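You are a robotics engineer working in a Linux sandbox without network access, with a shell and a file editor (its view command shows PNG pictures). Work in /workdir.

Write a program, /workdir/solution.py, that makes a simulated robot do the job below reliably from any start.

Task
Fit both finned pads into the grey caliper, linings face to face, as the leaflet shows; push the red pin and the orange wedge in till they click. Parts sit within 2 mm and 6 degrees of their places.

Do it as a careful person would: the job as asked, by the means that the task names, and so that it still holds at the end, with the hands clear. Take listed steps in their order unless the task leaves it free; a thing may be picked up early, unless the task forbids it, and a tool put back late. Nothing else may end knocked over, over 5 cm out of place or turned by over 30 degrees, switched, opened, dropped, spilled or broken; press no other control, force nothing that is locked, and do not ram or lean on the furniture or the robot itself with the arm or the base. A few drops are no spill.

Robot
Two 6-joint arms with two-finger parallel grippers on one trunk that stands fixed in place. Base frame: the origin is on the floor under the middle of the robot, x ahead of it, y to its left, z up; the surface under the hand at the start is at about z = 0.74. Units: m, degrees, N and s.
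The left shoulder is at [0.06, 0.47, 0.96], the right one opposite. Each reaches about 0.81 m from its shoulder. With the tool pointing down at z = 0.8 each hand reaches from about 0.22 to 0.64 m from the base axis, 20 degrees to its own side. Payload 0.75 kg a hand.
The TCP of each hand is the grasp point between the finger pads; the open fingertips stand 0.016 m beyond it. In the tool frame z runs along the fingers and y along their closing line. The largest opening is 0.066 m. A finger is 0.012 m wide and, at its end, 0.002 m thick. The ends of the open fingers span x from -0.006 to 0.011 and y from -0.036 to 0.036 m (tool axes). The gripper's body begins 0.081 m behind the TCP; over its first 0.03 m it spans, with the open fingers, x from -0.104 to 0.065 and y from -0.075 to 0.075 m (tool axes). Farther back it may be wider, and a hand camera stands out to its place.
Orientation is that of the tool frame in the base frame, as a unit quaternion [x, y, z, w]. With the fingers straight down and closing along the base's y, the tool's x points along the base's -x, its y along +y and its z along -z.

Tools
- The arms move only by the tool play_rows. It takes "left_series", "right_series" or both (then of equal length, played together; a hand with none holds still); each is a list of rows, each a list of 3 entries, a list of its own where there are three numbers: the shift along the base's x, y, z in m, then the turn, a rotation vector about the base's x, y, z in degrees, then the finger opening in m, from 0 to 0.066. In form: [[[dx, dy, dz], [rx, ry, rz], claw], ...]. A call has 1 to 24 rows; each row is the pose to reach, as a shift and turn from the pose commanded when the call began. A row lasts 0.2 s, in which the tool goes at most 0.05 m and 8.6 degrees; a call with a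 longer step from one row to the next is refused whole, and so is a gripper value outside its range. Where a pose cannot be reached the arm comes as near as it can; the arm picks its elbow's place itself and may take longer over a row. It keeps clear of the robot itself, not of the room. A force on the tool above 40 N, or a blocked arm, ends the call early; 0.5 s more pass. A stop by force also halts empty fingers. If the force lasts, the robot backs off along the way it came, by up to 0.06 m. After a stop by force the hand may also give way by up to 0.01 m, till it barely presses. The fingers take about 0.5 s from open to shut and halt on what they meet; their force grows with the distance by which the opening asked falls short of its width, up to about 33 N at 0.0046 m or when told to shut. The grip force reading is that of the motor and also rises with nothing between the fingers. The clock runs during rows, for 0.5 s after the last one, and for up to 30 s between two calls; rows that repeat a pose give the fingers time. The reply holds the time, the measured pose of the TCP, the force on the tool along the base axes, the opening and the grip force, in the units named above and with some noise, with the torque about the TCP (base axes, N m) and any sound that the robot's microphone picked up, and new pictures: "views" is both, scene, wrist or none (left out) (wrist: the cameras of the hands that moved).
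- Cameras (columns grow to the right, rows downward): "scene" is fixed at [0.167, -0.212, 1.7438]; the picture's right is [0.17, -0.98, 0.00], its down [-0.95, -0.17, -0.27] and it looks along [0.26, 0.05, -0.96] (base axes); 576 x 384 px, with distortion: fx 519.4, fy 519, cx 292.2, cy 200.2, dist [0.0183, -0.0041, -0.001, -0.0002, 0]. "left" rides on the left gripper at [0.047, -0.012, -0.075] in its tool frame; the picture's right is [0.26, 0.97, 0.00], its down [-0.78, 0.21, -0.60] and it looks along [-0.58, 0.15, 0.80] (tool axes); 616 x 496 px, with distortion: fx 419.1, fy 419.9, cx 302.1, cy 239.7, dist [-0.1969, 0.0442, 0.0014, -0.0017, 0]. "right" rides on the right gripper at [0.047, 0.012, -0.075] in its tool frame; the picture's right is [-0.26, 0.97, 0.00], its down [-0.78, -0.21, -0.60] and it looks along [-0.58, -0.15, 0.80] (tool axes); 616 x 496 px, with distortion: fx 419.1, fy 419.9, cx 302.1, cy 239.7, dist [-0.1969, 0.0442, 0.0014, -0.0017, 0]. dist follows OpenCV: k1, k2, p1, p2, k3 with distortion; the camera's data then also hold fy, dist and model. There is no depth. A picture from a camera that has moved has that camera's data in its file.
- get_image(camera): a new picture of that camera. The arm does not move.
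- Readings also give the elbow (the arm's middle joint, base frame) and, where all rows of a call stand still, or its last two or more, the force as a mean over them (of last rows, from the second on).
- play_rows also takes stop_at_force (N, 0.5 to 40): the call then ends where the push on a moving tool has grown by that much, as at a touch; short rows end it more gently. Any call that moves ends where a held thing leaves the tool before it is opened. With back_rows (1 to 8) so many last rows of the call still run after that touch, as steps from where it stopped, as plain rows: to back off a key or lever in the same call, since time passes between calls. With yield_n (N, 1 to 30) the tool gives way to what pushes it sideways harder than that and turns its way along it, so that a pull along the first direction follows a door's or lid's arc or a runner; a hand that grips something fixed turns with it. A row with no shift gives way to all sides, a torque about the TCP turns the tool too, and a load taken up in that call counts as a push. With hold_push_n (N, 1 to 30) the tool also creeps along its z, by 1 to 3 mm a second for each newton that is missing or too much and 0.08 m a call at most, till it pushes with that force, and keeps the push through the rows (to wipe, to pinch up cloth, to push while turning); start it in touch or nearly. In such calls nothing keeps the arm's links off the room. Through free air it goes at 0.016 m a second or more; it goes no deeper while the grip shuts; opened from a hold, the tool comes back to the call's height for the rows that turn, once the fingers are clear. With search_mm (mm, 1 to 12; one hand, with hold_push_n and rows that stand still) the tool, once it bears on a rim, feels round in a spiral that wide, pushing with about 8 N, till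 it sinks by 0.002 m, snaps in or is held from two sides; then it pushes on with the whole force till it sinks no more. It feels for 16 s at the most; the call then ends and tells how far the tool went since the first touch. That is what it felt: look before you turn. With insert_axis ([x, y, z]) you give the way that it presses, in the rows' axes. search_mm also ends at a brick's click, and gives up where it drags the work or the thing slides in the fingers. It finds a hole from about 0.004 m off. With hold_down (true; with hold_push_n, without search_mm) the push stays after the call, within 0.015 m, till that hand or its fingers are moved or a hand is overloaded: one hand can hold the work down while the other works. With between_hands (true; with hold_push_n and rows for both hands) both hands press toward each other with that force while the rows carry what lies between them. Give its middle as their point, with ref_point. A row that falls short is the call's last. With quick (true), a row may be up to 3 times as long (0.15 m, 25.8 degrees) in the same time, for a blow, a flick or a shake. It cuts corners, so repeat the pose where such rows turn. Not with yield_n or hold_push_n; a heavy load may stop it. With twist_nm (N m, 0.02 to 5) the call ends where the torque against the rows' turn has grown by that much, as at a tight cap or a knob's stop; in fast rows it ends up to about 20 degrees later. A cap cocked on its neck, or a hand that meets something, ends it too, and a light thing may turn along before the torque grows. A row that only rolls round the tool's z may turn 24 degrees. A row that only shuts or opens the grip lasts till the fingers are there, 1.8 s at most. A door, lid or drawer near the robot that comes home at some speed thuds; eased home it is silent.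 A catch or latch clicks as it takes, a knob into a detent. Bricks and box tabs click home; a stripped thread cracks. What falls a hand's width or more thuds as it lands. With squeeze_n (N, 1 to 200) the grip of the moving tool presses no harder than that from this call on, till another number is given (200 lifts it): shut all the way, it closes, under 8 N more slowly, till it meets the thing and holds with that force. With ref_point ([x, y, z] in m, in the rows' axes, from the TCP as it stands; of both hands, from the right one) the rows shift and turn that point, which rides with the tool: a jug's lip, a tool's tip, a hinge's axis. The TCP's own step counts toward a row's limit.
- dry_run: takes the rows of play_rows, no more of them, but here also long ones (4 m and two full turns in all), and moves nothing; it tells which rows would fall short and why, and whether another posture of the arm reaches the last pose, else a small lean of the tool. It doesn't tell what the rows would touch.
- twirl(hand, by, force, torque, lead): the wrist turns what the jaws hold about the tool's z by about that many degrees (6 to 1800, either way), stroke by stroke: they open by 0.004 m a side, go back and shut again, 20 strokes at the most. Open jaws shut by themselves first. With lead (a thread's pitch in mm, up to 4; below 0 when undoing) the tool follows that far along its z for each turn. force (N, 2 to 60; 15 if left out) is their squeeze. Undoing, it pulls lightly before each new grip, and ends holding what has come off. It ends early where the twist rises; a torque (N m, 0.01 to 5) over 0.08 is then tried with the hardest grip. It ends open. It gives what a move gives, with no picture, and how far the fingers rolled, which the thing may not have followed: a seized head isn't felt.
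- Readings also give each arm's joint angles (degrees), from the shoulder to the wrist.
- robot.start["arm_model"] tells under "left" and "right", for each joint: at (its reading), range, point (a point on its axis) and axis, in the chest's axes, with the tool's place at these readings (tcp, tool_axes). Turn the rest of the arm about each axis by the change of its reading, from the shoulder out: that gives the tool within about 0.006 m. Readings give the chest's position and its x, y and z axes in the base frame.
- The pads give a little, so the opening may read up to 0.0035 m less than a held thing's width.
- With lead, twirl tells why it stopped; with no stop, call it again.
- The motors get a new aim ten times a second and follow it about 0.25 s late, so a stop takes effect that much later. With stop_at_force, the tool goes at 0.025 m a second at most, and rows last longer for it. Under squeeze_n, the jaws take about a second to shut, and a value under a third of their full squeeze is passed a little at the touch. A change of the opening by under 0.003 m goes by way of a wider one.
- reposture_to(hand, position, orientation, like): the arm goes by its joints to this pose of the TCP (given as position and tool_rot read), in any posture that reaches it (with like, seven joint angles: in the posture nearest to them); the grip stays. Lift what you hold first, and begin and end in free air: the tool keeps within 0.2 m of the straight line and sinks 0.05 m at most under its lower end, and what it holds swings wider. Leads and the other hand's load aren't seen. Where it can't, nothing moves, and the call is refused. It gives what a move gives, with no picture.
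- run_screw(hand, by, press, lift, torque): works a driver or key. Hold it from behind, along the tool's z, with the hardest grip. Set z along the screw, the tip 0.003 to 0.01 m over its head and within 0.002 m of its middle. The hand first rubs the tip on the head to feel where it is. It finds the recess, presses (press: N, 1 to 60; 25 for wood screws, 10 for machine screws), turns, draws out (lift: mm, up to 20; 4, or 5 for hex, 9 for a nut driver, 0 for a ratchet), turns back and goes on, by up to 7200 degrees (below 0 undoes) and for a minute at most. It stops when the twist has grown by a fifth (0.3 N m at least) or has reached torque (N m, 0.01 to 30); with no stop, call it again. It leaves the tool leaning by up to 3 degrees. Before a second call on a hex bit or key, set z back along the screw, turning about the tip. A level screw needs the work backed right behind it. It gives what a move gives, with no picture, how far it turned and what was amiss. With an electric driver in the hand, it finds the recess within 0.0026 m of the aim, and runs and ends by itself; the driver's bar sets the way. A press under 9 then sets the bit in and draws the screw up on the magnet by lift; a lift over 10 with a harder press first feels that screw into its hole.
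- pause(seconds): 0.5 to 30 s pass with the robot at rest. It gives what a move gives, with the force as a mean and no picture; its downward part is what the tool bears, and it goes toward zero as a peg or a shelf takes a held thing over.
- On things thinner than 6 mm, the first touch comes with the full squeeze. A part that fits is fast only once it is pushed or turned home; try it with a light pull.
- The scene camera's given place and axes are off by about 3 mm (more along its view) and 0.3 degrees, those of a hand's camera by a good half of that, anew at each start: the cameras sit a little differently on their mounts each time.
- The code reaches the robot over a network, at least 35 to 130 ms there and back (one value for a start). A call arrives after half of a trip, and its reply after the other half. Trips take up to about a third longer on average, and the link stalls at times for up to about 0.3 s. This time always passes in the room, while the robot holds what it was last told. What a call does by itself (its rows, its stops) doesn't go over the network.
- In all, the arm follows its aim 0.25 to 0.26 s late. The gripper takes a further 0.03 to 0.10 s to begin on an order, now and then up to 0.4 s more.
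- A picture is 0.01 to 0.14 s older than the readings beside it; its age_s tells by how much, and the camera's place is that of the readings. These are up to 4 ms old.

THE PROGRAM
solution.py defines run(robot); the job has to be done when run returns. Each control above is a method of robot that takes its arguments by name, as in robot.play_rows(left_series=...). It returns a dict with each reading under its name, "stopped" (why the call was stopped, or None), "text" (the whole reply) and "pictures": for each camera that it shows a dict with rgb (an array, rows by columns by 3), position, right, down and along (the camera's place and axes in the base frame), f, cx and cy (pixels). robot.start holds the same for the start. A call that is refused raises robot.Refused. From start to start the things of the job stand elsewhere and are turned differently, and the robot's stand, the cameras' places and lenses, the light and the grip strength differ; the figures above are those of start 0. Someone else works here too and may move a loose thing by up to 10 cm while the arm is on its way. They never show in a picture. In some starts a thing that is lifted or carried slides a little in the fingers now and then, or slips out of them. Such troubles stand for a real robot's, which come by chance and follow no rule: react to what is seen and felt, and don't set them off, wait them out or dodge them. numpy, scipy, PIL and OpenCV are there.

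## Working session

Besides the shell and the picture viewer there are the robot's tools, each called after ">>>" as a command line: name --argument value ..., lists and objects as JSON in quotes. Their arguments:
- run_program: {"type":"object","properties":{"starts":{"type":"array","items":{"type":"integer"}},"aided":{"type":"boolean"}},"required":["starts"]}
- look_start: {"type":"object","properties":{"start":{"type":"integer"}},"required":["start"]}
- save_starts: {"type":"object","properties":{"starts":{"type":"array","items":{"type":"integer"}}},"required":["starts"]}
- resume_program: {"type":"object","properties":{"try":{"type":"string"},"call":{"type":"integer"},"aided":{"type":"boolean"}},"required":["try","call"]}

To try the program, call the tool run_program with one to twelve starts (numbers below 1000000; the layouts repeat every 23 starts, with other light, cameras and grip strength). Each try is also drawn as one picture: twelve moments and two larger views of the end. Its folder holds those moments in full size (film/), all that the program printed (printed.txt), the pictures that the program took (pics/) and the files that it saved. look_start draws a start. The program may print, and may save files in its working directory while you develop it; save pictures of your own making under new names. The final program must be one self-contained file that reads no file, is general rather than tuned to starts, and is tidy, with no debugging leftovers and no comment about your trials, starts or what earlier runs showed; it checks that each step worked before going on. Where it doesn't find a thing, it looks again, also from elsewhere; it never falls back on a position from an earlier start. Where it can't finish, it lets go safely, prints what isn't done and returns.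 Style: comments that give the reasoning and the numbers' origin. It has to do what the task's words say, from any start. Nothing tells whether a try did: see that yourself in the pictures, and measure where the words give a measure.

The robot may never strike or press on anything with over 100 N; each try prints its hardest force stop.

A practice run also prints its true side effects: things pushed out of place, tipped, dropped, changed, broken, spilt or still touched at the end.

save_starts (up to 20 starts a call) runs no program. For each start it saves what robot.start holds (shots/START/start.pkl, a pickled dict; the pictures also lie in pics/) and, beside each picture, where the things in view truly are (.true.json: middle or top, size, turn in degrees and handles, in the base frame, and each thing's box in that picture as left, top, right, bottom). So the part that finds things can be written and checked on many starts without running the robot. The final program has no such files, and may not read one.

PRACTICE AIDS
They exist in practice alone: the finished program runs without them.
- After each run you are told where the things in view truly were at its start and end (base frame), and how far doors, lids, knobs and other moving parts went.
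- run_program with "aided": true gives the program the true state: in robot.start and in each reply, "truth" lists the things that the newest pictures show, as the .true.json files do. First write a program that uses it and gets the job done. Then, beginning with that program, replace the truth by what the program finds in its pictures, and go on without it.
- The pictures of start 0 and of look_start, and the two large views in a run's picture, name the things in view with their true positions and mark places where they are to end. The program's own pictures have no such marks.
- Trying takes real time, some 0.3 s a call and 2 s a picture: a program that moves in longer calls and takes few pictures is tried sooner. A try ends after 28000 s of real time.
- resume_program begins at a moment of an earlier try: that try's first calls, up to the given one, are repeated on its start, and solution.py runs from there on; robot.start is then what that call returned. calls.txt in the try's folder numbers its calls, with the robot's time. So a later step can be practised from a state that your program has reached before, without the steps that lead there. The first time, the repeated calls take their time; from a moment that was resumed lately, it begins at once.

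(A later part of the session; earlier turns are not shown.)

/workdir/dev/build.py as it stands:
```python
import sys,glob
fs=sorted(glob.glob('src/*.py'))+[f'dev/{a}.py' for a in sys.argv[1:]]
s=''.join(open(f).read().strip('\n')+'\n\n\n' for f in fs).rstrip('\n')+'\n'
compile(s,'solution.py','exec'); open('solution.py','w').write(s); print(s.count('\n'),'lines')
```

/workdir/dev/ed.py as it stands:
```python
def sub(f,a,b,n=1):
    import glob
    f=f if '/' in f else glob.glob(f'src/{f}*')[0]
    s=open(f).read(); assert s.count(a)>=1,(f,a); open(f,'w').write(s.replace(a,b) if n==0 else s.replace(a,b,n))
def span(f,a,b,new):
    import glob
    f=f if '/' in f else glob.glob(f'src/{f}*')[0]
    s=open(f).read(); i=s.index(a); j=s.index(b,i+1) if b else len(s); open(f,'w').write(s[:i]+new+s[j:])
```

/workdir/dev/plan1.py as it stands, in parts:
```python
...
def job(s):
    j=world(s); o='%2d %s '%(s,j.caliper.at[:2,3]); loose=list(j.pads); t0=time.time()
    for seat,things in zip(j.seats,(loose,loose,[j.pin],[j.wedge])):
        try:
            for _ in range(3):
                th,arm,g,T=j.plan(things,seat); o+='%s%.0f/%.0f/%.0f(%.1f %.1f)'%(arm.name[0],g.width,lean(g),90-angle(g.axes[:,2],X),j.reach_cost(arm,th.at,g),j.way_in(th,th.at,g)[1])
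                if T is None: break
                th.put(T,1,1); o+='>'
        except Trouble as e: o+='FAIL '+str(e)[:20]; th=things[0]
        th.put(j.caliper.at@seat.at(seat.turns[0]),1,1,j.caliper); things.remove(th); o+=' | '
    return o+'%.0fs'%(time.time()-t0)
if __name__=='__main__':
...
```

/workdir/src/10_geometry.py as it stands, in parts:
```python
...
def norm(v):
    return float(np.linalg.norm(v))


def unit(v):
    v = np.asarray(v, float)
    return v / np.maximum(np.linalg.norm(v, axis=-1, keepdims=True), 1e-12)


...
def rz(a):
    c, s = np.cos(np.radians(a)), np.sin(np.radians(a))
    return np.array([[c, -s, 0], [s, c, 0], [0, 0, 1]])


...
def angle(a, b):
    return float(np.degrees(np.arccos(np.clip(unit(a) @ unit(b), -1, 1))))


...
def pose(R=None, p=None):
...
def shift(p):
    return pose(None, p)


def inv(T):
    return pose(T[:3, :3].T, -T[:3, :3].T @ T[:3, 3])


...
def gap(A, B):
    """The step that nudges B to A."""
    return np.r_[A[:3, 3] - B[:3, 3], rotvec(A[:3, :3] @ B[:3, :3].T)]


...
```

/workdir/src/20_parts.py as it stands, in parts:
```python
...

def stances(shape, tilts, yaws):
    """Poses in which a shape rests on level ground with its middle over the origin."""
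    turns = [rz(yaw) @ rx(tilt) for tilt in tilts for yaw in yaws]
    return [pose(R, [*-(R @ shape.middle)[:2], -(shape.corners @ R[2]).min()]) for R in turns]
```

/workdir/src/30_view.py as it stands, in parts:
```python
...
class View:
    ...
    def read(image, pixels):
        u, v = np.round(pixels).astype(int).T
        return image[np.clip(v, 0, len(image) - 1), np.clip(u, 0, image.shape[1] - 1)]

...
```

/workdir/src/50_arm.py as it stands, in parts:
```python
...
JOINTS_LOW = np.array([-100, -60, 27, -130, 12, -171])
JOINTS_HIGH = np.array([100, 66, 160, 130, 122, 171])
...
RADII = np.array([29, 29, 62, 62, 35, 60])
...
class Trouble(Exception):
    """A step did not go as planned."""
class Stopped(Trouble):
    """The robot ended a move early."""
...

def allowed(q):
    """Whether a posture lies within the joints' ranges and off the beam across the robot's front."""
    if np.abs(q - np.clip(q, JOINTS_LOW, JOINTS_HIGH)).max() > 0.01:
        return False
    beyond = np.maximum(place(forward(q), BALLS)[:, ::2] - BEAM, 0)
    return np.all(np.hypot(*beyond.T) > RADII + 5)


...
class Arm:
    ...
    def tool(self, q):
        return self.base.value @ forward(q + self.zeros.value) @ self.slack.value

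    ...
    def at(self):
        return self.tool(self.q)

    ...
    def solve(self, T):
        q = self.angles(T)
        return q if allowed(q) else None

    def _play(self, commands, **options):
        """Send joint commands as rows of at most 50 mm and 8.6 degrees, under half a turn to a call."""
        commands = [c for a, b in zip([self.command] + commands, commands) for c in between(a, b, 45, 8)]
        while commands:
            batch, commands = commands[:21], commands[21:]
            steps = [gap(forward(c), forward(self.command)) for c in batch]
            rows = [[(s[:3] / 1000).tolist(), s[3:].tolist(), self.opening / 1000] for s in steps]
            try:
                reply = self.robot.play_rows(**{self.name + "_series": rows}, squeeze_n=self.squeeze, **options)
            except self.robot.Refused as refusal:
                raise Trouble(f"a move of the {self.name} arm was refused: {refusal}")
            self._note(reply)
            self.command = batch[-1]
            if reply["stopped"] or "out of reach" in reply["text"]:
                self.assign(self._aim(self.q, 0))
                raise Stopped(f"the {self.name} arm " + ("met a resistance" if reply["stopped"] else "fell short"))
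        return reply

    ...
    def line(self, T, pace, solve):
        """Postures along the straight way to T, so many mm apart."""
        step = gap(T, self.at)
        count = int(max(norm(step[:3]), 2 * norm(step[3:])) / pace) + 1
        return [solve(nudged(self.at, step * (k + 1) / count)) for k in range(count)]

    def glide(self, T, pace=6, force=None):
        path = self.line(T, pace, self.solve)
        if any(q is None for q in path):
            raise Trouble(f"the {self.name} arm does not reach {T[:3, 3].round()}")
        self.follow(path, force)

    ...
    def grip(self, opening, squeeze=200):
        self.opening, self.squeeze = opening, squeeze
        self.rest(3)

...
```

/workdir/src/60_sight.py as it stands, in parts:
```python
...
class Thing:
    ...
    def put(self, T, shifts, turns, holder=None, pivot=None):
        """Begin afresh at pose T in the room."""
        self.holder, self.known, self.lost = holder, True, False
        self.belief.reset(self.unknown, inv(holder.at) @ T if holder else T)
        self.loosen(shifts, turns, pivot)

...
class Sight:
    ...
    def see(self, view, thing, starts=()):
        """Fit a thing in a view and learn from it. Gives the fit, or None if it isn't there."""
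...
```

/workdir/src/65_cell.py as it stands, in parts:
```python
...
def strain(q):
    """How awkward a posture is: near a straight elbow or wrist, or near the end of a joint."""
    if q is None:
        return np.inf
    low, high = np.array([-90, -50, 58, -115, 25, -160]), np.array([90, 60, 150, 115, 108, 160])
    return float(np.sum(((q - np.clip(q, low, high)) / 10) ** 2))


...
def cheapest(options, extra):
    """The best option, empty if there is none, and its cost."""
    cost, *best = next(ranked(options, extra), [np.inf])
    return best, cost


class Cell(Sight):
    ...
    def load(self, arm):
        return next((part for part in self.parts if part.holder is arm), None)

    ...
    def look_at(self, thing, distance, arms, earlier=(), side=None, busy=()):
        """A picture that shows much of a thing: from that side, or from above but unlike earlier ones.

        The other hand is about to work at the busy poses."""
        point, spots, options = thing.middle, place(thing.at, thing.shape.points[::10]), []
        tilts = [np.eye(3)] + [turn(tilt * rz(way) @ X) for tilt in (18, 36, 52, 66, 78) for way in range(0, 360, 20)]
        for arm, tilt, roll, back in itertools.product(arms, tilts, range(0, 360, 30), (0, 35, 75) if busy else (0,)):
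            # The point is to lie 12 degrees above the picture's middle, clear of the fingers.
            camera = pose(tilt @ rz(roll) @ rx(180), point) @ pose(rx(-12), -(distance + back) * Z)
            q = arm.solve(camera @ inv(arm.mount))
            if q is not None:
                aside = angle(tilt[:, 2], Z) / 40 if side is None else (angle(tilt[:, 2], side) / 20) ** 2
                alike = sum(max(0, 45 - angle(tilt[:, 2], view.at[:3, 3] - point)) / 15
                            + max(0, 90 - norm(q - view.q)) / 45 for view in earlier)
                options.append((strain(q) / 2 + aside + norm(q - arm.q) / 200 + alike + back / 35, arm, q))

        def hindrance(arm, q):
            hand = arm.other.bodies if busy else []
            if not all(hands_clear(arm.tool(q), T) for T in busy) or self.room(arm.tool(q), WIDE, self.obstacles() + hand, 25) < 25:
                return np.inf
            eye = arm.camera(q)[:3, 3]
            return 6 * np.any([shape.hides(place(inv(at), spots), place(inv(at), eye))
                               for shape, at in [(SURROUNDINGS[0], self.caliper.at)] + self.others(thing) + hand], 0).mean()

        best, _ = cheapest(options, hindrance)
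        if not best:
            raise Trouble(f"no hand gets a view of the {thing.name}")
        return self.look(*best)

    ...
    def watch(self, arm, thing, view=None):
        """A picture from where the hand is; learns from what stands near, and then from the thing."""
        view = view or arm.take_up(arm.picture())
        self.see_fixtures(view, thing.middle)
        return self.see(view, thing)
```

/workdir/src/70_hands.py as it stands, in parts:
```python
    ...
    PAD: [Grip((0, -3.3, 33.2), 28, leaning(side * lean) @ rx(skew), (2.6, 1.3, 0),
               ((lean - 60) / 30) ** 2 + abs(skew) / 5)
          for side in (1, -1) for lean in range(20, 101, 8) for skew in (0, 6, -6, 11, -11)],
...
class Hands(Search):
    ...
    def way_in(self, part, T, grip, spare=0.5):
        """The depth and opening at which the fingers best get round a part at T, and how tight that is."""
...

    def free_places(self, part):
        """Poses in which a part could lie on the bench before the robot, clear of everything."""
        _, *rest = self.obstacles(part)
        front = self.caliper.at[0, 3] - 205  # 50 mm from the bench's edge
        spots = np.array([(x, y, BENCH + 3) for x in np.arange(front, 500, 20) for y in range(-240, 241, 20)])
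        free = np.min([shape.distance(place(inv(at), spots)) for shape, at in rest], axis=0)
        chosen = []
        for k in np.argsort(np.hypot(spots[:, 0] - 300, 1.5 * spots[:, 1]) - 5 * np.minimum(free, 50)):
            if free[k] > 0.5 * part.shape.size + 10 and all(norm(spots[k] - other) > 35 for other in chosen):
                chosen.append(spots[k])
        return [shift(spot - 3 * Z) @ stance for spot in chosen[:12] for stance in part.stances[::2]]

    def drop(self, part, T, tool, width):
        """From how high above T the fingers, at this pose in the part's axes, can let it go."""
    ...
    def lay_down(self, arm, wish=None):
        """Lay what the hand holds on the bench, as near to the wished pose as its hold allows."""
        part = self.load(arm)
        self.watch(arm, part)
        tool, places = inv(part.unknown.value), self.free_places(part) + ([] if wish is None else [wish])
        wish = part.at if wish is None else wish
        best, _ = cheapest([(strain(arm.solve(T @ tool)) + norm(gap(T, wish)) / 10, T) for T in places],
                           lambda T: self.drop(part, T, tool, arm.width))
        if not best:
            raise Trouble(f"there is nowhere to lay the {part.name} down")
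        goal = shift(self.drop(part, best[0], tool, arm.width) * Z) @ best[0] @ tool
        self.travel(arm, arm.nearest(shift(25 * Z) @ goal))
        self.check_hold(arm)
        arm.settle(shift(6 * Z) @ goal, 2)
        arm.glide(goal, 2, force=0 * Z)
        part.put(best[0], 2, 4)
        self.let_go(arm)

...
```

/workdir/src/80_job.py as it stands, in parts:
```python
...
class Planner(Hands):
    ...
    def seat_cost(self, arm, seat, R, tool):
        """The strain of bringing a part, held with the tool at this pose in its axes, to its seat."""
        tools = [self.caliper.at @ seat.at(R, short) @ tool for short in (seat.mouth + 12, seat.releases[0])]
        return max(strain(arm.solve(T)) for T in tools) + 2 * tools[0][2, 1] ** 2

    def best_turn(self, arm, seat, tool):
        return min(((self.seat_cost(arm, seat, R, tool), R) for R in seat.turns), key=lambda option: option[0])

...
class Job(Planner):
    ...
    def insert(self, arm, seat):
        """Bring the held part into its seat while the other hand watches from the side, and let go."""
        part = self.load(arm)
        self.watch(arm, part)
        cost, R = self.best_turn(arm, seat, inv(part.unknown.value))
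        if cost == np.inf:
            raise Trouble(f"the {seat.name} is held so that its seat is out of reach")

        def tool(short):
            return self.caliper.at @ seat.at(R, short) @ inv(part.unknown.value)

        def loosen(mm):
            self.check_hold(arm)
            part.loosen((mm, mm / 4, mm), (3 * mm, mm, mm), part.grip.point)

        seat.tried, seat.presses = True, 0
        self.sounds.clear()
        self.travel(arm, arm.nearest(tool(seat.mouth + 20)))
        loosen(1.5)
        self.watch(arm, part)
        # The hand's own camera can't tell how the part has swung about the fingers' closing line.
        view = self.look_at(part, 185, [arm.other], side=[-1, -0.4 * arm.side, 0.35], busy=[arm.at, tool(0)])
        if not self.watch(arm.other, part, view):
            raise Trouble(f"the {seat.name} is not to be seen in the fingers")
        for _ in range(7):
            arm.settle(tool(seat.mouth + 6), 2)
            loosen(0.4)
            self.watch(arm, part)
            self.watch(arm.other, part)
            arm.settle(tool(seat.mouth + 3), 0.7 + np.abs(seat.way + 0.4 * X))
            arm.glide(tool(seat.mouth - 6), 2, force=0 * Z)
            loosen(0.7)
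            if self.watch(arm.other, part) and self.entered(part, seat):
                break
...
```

View /workdir/v/a.png

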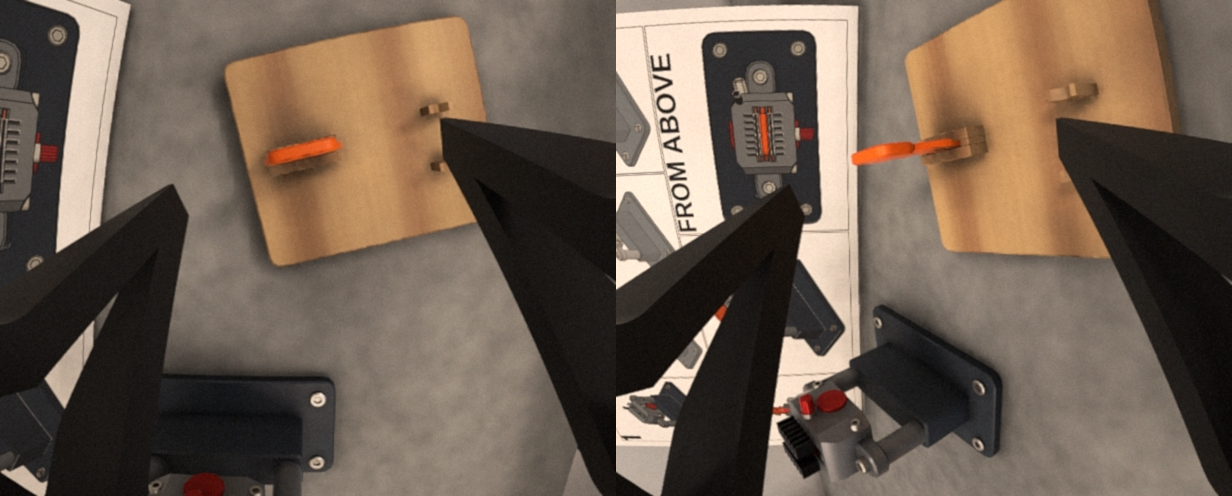

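```bash
cd /workdir && cat > /tmp/e.py <<'E'
exec(open('dev/ed.py').read())
# edge-on views
sub('65','''                aside = angle(tilt[:, 2], Z) / 40 if side is None else (angle(tilt[:, 2], side) / 20) ** 2
''','''                edge_on = 6 * max(0.5 - np.abs(tilt[:, 2] @ thing.at[:3, :3]) @ faces, 0)
                aside = angle(tilt[:, 2], Z) / 40 + edge_on if side is None else (angle(tilt[:, 2], side) / 20) ** 2
''')
sub('65','''        tilts = [np.eye(3)]''','''        faces = unit(1 / (thing.shape.high - thing.shape.low))  # how large it looks along its three axes
        tilts = [np.eye(3)]''')
sub('65','''        return self.see(view, thing)''','''        fit = self.see(view, thing)
        if not fit and thing.holder is arm.other:  # it may have swung far in the fingers
            thing.put(arm.other.at @ inv(thing.grip.tool), (2, 0.5, 2), (10, 3, 3), arm.other, thing.grip.point)
            fit = self.see(view, thing)
        return fit''')
# soft limits
sub('50','''def allowed(q):
    """Whether a posture lies within the joints' ranges and off the beam across the robot's front."""
    if np.abs(q - np.clip(q, JOINTS_LOW, JOINTS_HIGH)).max() > 0.01:''','''def allowed(q, grace=0.01):
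    """Whether a posture lies within the joints' ranges and off the beam across the robot's front."""
    if np.abs(q - np.clip(q, JOINTS_LOW, JOINTS_HIGH)).max() > grace:''')
sub('50','> RADII + 5)','> RADII + 5 - grace)')
sub('50','''        path = self.line(T, pace, self.solve)
        if any(q is None for q in path):''','''        """Go straight to T; such corrections may use up most of the margins that plans keep."""
        path = self.line(T, pace, self.angles)
        if not all(allowed(q, 3) for q in path):''')
sub('50','''raise Stopped(f"the {self.name} arm " + ("met a resistance" if reply["stopped"] else "fell short"))''','''raise Stopped(str(reply["stopped"] or f"the {self.name} arm fell short").split(";")[0])''')
sub('80','''        return max(strain(arm.solve(T)) for T in tools) + 2 * tools[0][2, 1] ** 2''','''        # Strain counts for more here than elsewhere: a stretched arm lands up to 4 mm astray.
        return 2.5 * max(strain(arm.solve(T)) for T in tools) + 2 * tools[0][2, 1] ** 2''')
sub('70','((lean - 60) / 30) ** 2 + abs(skew) / 5','((lean - 60) / 30) ** 2 + abs(skew) / 6')
span('80','''        part = self.load(arm)
        self.watch(arm, part)
        cost, R''','''        def tool(short):''','''        part = self.load(arm)

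        def reachable_turn():
            cost, R = self.best_turn(arm, seat, inv(part.unknown.value))
            if cost == np.inf:
                raise Trouble(f"the {seat.name} is held so that its seat is out of reach")
            return R

''')
sub('80','''        seat.tried, seat.presses = True, 0
''','''        self.watch(arm, part)
        R = reachable_turn()
        seat.tried, seat.presses = True, 0
''')
sub('80','''            raise Trouble(f"the {seat.name} is not to be seen in the fingers")
''','''            raise Trouble(f"the {seat.name} is not to be seen in the fingers")
        R = reachable_turn()
''')
# laying down
sub('70','''    def free_places(self, part):
        """Poses in which a part could lie on the bench before the robot, clear of everything."""''','''    def free_places(self, part, poses=None):
        """Its stances, or these poses, at spots on the bench before the robot that are clear of everything."""''')
sub('70','for stance in part.stances[::2]]','for stance in poses or part.stances[::2]]')
span('70','''        tool, places = inv(part.unknown.value)''','''        goal = shift(self.drop''','''        tool, lying = inv(part.unknown.value), self.free_places(part) + ([] if wish is None else [wish])
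        wish = part.at if wish is None else wish
        # Where the hand can't turn it flat, it is stood on the bench as it hangs.
        for places in (lying, self.free_places(part, grounded(part.shape, [part.at[:3, :3]], range(0, 360, 30)))):
            best, _ = cheapest([(strain(arm.solve(T @ tool)) + norm(gap(T, wish)) / 10, T) for T in places],
                               lambda T: self.drop(part, T, tool, arm.width))
            if best:
                break
        else:
            raise Trouble(f"there is nowhere to lay the {part.name} down")
''')
span('20','def stances(',None,'''def grounded(shape, turns, yaws):
    """Poses in which a shape, so turned and then yawed, touches level ground with its middle over the origin."""
    turns = [rz(yaw) @ R for R in turns for yaw in yaws]
    return [pose(R, [*-(R @ shape.middle)[:2], -(shape.corners @ R[2]).min()]) for R in turns]


def stances(shape, tilts, yaws):
    return grounded(shape, map(rx, tilts), yaws)
''')
sub('dev/plan1.py',"j.way_in(th,th.at,g)[1])","j.way_in(th,th.at,g)[1]); o+='' if T is not None else 's%.1f'%j.best_turn(arm,seat,g.tool)[0]")
sub('dev/plan1.py',"return o+'%.0fs'%(time.time()-t0)","return (o+'%.0fs'%(time.time()-t0)).replace('s0.0','').replace('(0.0 0.0)','').replace('/-0','').replace('/0','').replace('r8/38(0.0 1.1)','.')")
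E
python3 /tmp/e.py; time python3 dev/plan1.py
```

```text
 0 [500. -70.] l28/60(0.3 2.8)s1.3 | r28/60/6(0.0 1.2) | . | r28/42 | 6s
 1 [450.  80.] l28/60 | r28/60(0.3 0.6) | . | r28/50 | 1s
 2 [450. -20.] l28/52(0.0 0.1) | r28/68/11(0.2 1.0) | r8/40/-12(0.0 1.0) | r28/42(0.2 0.0) | 1s
 3 [450. -70.] l28/68/11(0.0 1.1) | l40/76(0.0 0.3)>r28/60 | . | r28/42 | 6s
 4 [450.  30.] l28/68(0.1 0.0) | r28/86(0.0 2.1)>r28/52 | . | r28/34 | 8s
 5 [450. -70.] l28/60 | l28/96>r28/60 | . | r28/34(0.0 0.6) | 6s
 6 [450.  80.] l28/52 | l40/76(0.0 0.3)>r28/60 | . | r28/37/16(0.7 2.0)s0.1 | 12s
 7 [450. -70.] l28/52 | l28/76>r28/60 | . | r28/42 | 11s
 8 [450.  30.] l28/44 | r28/60/6(0.1 0.5) | r8/38(0.2 1.1) | r28/42 | 2s
 9 [450.  80.] l36/76(0.0 0.1)>l28/44 | r28/60/6(0.1 0.5) | r8/40/-12(0.0 1.0) | r28/50(1.4 0.0) | 18s
10 [ 500. -120.] l28/68/11(0.9 3.5)s0.9 | l28/116/8(1.3 3.7)>r28/60 | . | r28/42 | 13s
11 [500.  80.] l28/44 | r28/68s1.0 | r8/45(0.0 0.9)s0.1 | r28/51/11s0.3 | 2s
12 [450. -20.] l28/60(0.1 0.0) | l36/76>r28/60 | . | r28/42 | 13s
13 [500.  80.] l28/60/-6(0.7 0.5) | l28/76(0.0 2.0)>r28/68s1.0 | r8/40/-12(0.4 1.0)s0.3 | r28/44/16(1.2 0.0)s1.3 | 10s
14 [450. -20.] l28/60 | l28/76>r28/60 | . | r28/26 | 14s
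15 [450. -20.] r28/76>l28/44 | r28/106(0.1 0.0)>r28/60 | . | r28/42 | 21s
16 [ 500. -120.] l28/68/11(1.2 1.1)s0.9 | r28/60/-6(0.0 3.8) | . | r28/42 | 16s
17 [450.  80.] l28/52(0.6 1.7) | r28/84 | . | r28/50 | 1s
18 [ 450. -120.] r28/76>l28/68 | r28/68/-11(0.0 3.2) | . | r28/42 | 13s
19 [450.  80.] l28/68 | l40/76(0.0 0.3)>r28/60 | r8/47/-11(0.0 0.7) | r28/50(0.1 0.0) | 4s
20 [ 450. -120.] l28/68 | r28/60 | r8/31(0.0 1.2) | r28/26 | 1s
21 [450.  80.] l28/44 | r28/52 | r8/40/-12(0.2 1.0) | l28/28/11(0.1 0.0)s0.1 | 1s
22 [500. 130.] l28/68(0.1 0.0) | l28/106/-8(0.0 1.8)>r28/68/-11(0.0 1.0)s2.8 | r8/45(0.0 0.9)s1.0 | l28/26 | 6s
real	1m36.737s
user	3m3.881s
sys	0m0.170s
```

```bash
cd /workdir && wc -l src/* && python3 dev/build.py hooks && wc -l solution.py
```

```text
  235 src/10_geometry.py
   98 src/20_parts.py
  272 src/30_view.py
   61 src/40_belief.py
  264 src/50_arm.py
  132 src/60_sight.py
  167 src/65_cell.py
  128 src/68_search.py
  162 src/70_hands.py
  329 src/80_job.py
 1848 total
1974 lines
1974 solution.py
```

```bash
cd /workdir && cat src/80_job*
```

```text
# ---------------------------------------------------------------- the job


class Seat:
    """Where a part belongs, in the caliper's axes, and how it gets there."""

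    def __init__(self, name, parts, point, turns, way, mouth, releases):
        self.name, self.parts, self.point, self.way = name, parts, np.array(point, float), way
        self.turns = turns  # the turns in which the part may sit there
        self.mouth = mouth  # how far short of its seat the part first meets the caliper
        self.releases = releases  # how far short of it the fingers may let go
        self.shape = parts[0].shape
        self.part = None  # the part that is known to sit there
        self.tried = False  # whether a part has been brought there, and so may have fallen in
        self.presses = 0  # how often the part in it has been pressed; after two it has to come out
        self.views = []  # the last pictures that showed nothing there
        along = self.shape.corners @ way
        self.nose = along.max() * way
        self.tail = self.shape.corners[along < along.min() + 0.01].mean(0)

    def at(self, R, short=0):
        return pose(R, self.point - short * self.way)


class Planner(Hands):
    """Chooses the part, arm and grip for a seat."""

    def seat_cost(self, arm, seat, R, tool):
        """The strain of bringing a part, held with the tool at this pose in its axes, to its seat."""
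        tools = [self.caliper.at @ seat.at(R, short) @ tool for short in (seat.mouth + 12, seat.releases[0])]
        # Strain counts for more here than elsewhere: a stretched arm lands up to 4 mm astray.
        return 2.5 * max(strain(arm.solve(T)) for T in tools) + 2 * tools[0][2, 1] ** 2

    def best_turn(self, arm, seat, tool):
        return min(((self.seat_cost(arm, seat, R, tool), R) for R in seat.turns), key=lambda option: option[0])

    def release(self, part, seat, R, tool, width):
        """How far short of the seat the fingers have to let go."""
        obstacles = self.obstacles(part)
        for short in seat.releases:
            T = self.caliper.at @ seat.at(R, short) @ tool
            if all(self.room(T, opening, obstacles, 2) > 0.7 for opening in (width, width + 8)):
                return short
        return np.inf

    def plan(self, parts, seat):
        """Which part to take, with which arm and grip, and where to lay it down first, if anywhere."""
        fitting = [(grip.cost + self.best_turn(arm, seat, grip.tool)[0], arm, grip)
                   for arm in self.arms for grip in FITTING_GRIPS[seat.shape]]
        fitting = sorted((option for option in fitting if option[0] < np.inf), key=lambda option: option[0])

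        @functools.cache
        def early(arm, grip):
            return self.release(parts[0], seat, self.best_turn(arm, seat, grip.tool)[1], grip.tool, grip.width) / 10

        direct, cost = cheapest([(cost + self.reach_cost(arm, part.at, grip), part, arm, grip)
                                 for part in parts for cost, arm, grip in fitting],
                                lambda part, arm, grip: self.way_in(part, part.at, grip)[1] + early(arm, grip))
        # A second grip is a second chance to fumble, which counts like 4 of strain.
        if cost > cheapest(fitting, early)[1] + 5:
            relay, more = self.plan_relay(parts, fitting, early)
            if more + 4 < cost:
                return relay[:4]
        if not direct:
            raise Trouble(f"no hand can take the {parts[0].name} as it lies")
        return *direct, None

    def plan_relay(self, parts, fitting, early):
        """The best way to lay a part down so that it can then be taken with one of the fitting grips."""
        rescues = ranked([(grip.cost + self.reach_cost(arm, part.at, grip), part, arm, grip)
                          for part in parts for grip in RESCUE_GRIPS[part.shape] for arm in self.arms],
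                         lambda part, arm, grip: self.way_in(part, part.at, grip)[1])
        places, options = functools.cache(self.free_places), []

        @functools.cache
        def steep(tilt):
            """The best fitting grips that keep off the bench when the part lies on it at this tilt."""
            T, bench = self.caliper.at @ stances(parts[0].shape, [tilt], [0])[0], self.obstacles()[:1]
            return [(cost, arm, grip) for cost, arm, grip in fitting
                    if self.room(T @ grip.at(grip.depths[-1]), grip.width + 5, bench, 2) > 1][:10]

        @functools.cache
        def retakes(part, k):
            T = places(part)[k]
            return [(cost + self.reach_cost(arm, T, grip), arm, grip)
                    for cost, arm, grip in steep(round(90 - heading(T[2, 1:]), 1))] + [(np.inf,)]

        def bound(part, k):
            return min(cost for cost, *_ in retakes(part, k))

        @functools.cache
        def retake(part, k):
            return cheapest(retakes(part, k),
                            lambda arm, grip: early(arm, grip) + self.way_in(part, places(part)[k], grip)[1])[1]

        def tightness(part, arm, grip, T, k):
            cost = self.drop(part, T, grip.tool, grip.width) / 5
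            return cost if cost == np.inf else cost + retake(part, k) - bound(part, k)

        for cost, part, arm, grip in itertools.islice(rescues, 10):
            options += [(cost + self.reach_cost(arm, T, grip) + bound(part, k), part, arm, grip, T, k)
                        for k, T in enumerate(places(part)) if bound(part, k) < np.inf]
        return cheapest(options, tightness)


class Job(Planner):
    """Fits the parts in the leaflet's order."""

    def __init__(self, robot):
        super().__init__(robot)
        # A pad falls home by itself once its plate is in the pocket.
        drops, rolls = (4, 7, 10, 13), [ry(a) for a in sorted(range(-60, 61, 12), key=abs)]
        self.seats = [Seat("first pad", self.pads, (0, -4.55, 75.2), [rz(0)], -Z, 26, drops),
                      Seat("second pad", self.pads, (0, 4.55, 75.2), [rz(180)], -Z, 26, drops),
                      Seat("pin", [self.pin], (0, -31.9, 96.9), rolls, Y, 41, (0, 4, 20)),
                      Seat("wedge", [self.wedge], (0, 0, 79.6), [rz(0), rz(180)], -Z, 35, (0, 3, 8))]

    def offset(self, part, seat):
        """How far a part is short of its seat, how far its nose is off the way there, and its slant."""
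        T = inv(self.caliper.at) @ part.at
        nose = place(T, seat.nose) - seat.point - seat.nose
        slant = max(angle(T[:3, :3] @ seat.way, seat.way), min(angle(T[:3, 1], R[:, 1]) for R in seat.turns))
        return -nose @ seat.way, norm(np.cross(nose, seat.way)), slant

    def entered(self, part, seat):
        short, aside, slant = self.offset(part, seat)
        return part.known and part in seat.parts and -5 < short < seat.mouth - 3 and aside < 3.5 and slant < 15

    def withdraw(self, arm, seat):
        """Free the held part from the caliper or from where it lies; the wedge's holder is 13 mm deep."""
        short, aside, _ = self.offset(self.load(arm), seat)
        if aside < 15 and -20 < short < seat.mouth + 10:
            way = -self.caliper.at[:3, :3] @ seat.way
            self.shove(arm, shift((seat.mouth + 10 - short) * way) @ arm.at, way)
        else:
            arm.follow(arm.line(shift(28 * Z) @ arm.at, 4, arm.nearest), force=0 * Z)
        self.check_hold(arm)
        if self.entered(self.load(arm), seat):
            raise Trouble(f"the {seat.name} does not come out")

    def insert(self, arm, seat):
        """Bring the held part into its seat while the other hand watches from the side, and let go."""
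        part = self.load(arm)

        def reachable_turn():
            cost, R = self.best_turn(arm, seat, inv(part.unknown.value))
            if cost == np.inf:
                raise Trouble(f"the {seat.name} is held so that its seat is out of reach")
            return R

        def tool(short):
            return self.caliper.at @ seat.at(R, short) @ inv(part.unknown.value)

        def loosen(mm):
            self.check_hold(arm)
            part.loosen((mm, mm / 4, mm), (3 * mm, mm, mm), part.grip.point)

        self.watch(arm, part)
        R = reachable_turn()
        seat.tried, seat.presses = True, 0
        self.sounds.clear()
        self.travel(arm, arm.nearest(tool(seat.mouth + 20)))
        loosen(1.5)
        self.watch(arm, part)
        # The hand's own camera can't tell how the part has swung about the fingers' closing line.
        view = self.look_at(part, 185, [arm.other], side=[-1, -0.4 * arm.side, 0.35], busy=[arm.at, tool(0)])
        if not self.watch(arm.other, part, view):
            raise Trouble(f"the {seat.name} is not to be seen in the fingers")
        R = reachable_turn()
        for _ in range(7):
            arm.settle(tool(seat.mouth + 6), 2)
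            loosen(0.4)
            self.watch(arm, part)
            self.watch(arm.other, part)
            arm.settle(tool(seat.mouth + 3), 0.7 + np.abs(seat.way + 0.4 * X))
            arm.glide(tool(seat.mouth - 6), 2, force=0 * Z)
            loosen(0.7)
            if self.watch(arm.other, part) and self.entered(part, seat):
                break
            self.withdraw(arm, seat)
            loosen(2)
            self.watch(arm.other, part)
        else:
            raise Trouble(f"the {seat.name} does not enter the caliper")
        release = min(self.release(part, seat, R, inv(part.unknown.value), arm.width), seat.releases[-1])
        self.shove(arm, tool(release or -5), self.caliper.at[:3, :3] @ seat.way)
        self.check_hold(arm)
        part.put(self.caliper.at @ seat.at(R, max(self.offset(part, seat)[0], 0)), 0.3, 0.7, self.caliper)
        self.let_go(arm)

    def shove(self, arm, goal, way):
        """Work the tool along a way to a pose, pushing 3 N harder at each stall. Ends at a click.

        The arm is ten times stiffer along itself than across: merely aiming ahead would push
        aslant, and jam the pin in its bore."""
        force, fast = 0, self.clicked()
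        for _ in range(40):
            short = gap(goal, arm.at)[:3] @ way
            if short < 1.5 or force > 18 or self.clicked() > fast:
                break
            with contextlib.suppress(Stopped):
                arm.glide(shift(min(3.5 - short, 0) * way) @ goal, 1.5, force * way)
            gone = short - gap(goal, arm.at)[:3] @ way
            force = max(force + 3 * (gone < min(short, 3.5) / 2) - 2 * (gone > 4), 0)
        arm.rest()

    def clicked(self):
        return bool(self.sounds) and self.sounds[-1] != "pop"

    def measure(self, part, seat):
        """Look from two sides whether a part is in its seat, and how deep."""
        if not part.known:
            part.put(self.caliper.at @ seat.at(seat.turns[0]), 1, 1)
        views, y = [], 1 if seat.point[1] > 0 else -1
        for side in ([-1, 0.4 * y, 0.35], [-0.4, y, 0.9]):
            views.append(self.look_at(part, 170, self.arms, seat.views, side))
            self.see(views[-1], self.caliper)

        def score(T):
            return np.mean([Fit(view, part.shape, T, part.doubt(T, 0.7, 1), 3, self.others(part)).score for view in views])

        T = max((self.caliper.at @ seat.at(seat.turns[0], short) for short in range(0, seat.mouth, 2)), key=score)
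        part.put(T, 0.4 + np.abs(seat.way), 1, self.caliper)
        if score(T) < self.FAINT or not any([self.see(view, part) for view in views]):
            part.holder, part.known, seat.views = None, False, views
        return part.known

    def press(self, part, seat):
        """Push a part that sits proud home with the leading corner of the shut fingertips."""
        tail, way = seat.point + part.unknown.value[:3, :3] @ seat.tail, self.caliper.at[:3, :3] @ seat.way
        back = shift(-(self.offset(part, seat)[0] + 5) * way)
        options = []
        for arm, yaw, lean in itertools.product(self.arms, range(-60, 61, 20), (-50, -35, -20, 20, 35, 50)):
            axes = rz(yaw) @ leaning(lean)
            home = self.caliper.at @ pose(axes, tail) @ shift(-TIPS - 5 * np.sign(axes[:, 0] @ seat.way) * X)
            cost = max(strain(arm.solve(T)) for T in (home, back @ home))
            options.append((cost + angle(axes[:, 2], seat.way) / 30, arm, home))
        best, _ = cheapest(options, lambda arm, home: 0 if min(self.room(home, 0, self.obstacles(part), 2),
                                                               self.room(back @ home, 0, self.obstacles(), 5) - 3) > 0.7 else np.inf)
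        if not best:
            raise Trouble(f"no hand can press the {seat.name} home")
        arm, home = best
        arm.opening = 0
        self.travel(arm, arm.nearest(back @ home @ shift(-25 * Z)))
        arm.settle(back @ home)
        self.shove(arm, shift(5 * way) @ home, way)
        arm.glide(shift(-8 * way) @ arm.at @ shift(-25 * Z), force=0 * Z)

    def find(self, seat):
        """The part that is in the seat, or else those that could go there, as close looks confirm them."""
        parts = [part for part in seat.parts if not any(self.entered(part, other) for other in self.seats if other is not seat)]
        for part in sorted(parts, key=lambda part: not part.known):
            if self.entered(part, seat) or seat.tried and not part.known:
                if self.measure(part, seat):
                    return [part]
                break
        if not all(thing.known and not thing.lost for thing in parts + self.boards):
            self.survey()
        parts = [part for part in parts if part.known and self.inspect(part)]
        if not parts:
            raise Trouble(f"the {seat.name} is not to be found")
        return parts

    def attempt(self, seat):
        """See how things stand, and take the next step towards filling a seat."""
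        parts = self.find(seat)
        part = max(parts, key=lambda part: self.entered(part, seat))
        if self.entered(part, seat):
            # A catch that two hard presses can't make click, with the part in place, has taken unheard.
            if self.offset(part, seat)[0] < 1.5 and (seat.shape is PAD or self.clicked() or seat.presses > 1):
                seat.part = part
                return
            seat.presses += 1
            if seat.presses == 2 and part is self.pin:
                self.seats[0].part = self.seats[1].part = None  # a pad that sits proud would block it
            if seat.presses <= 2:
                return self.press(part, seat)
        part, arm, grip, stopover = self.plan(parts, seat)
        self.take(part, arm, grip)
        self.withdraw(arm, seat)
        if stopover is None:
            self.insert(arm, seat)
        else:
            self.lay_down(arm, stopover)

    def recover(self, seat):
        """Get both hands empty and clear of the work; a part that has entered its seat stays there."""
        for arm in sorted(self.arms, key=lambda arm: not self.load(arm)):
            for last in (False, False, True):
                with reported():
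                    part = self.load(arm)
                    if part and (last or self.entered(part, seat) and seat.presses <= 2):
                        part.put(part.at, 2, 4)
                        self.let_go(arm)
                    elif part:
                        self.withdraw(arm, seat)
                        self.lay_down(arm)
                    elif self.room(arm.at, arm.width, self.obstacles(), 12) < 12:
                        self.let_go(arm)
                    break

    def work(self):
        for arm in sorted(self.arms, key=lambda arm: -arm.side * arm.at[1, 3]):
            arm.assign(arm.parked)
        for _ in range(40):
            seat = next((seat for seat in self.seats if not seat.part), None)
            if not seat:
                break
            with reported():
                self.attempt(seat)
            self.recover(seat)
        for arm in self.arms:
            with reported():
                self.travel(arm, arm.parked)


@contextlib.contextmanager
def reported():
    try:
        yield
    except Trouble as trouble:
        print(f"Trouble: {trouble}.")


def run(robot):
    job = Job(robot)
    job.work()
    missing = [seat.name for seat in job.seats if not seat.part]
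    print(f"Not fitted: {', '.join(missing)}." if missing else "Both pads, the pin and the wedge are fitted.")
```

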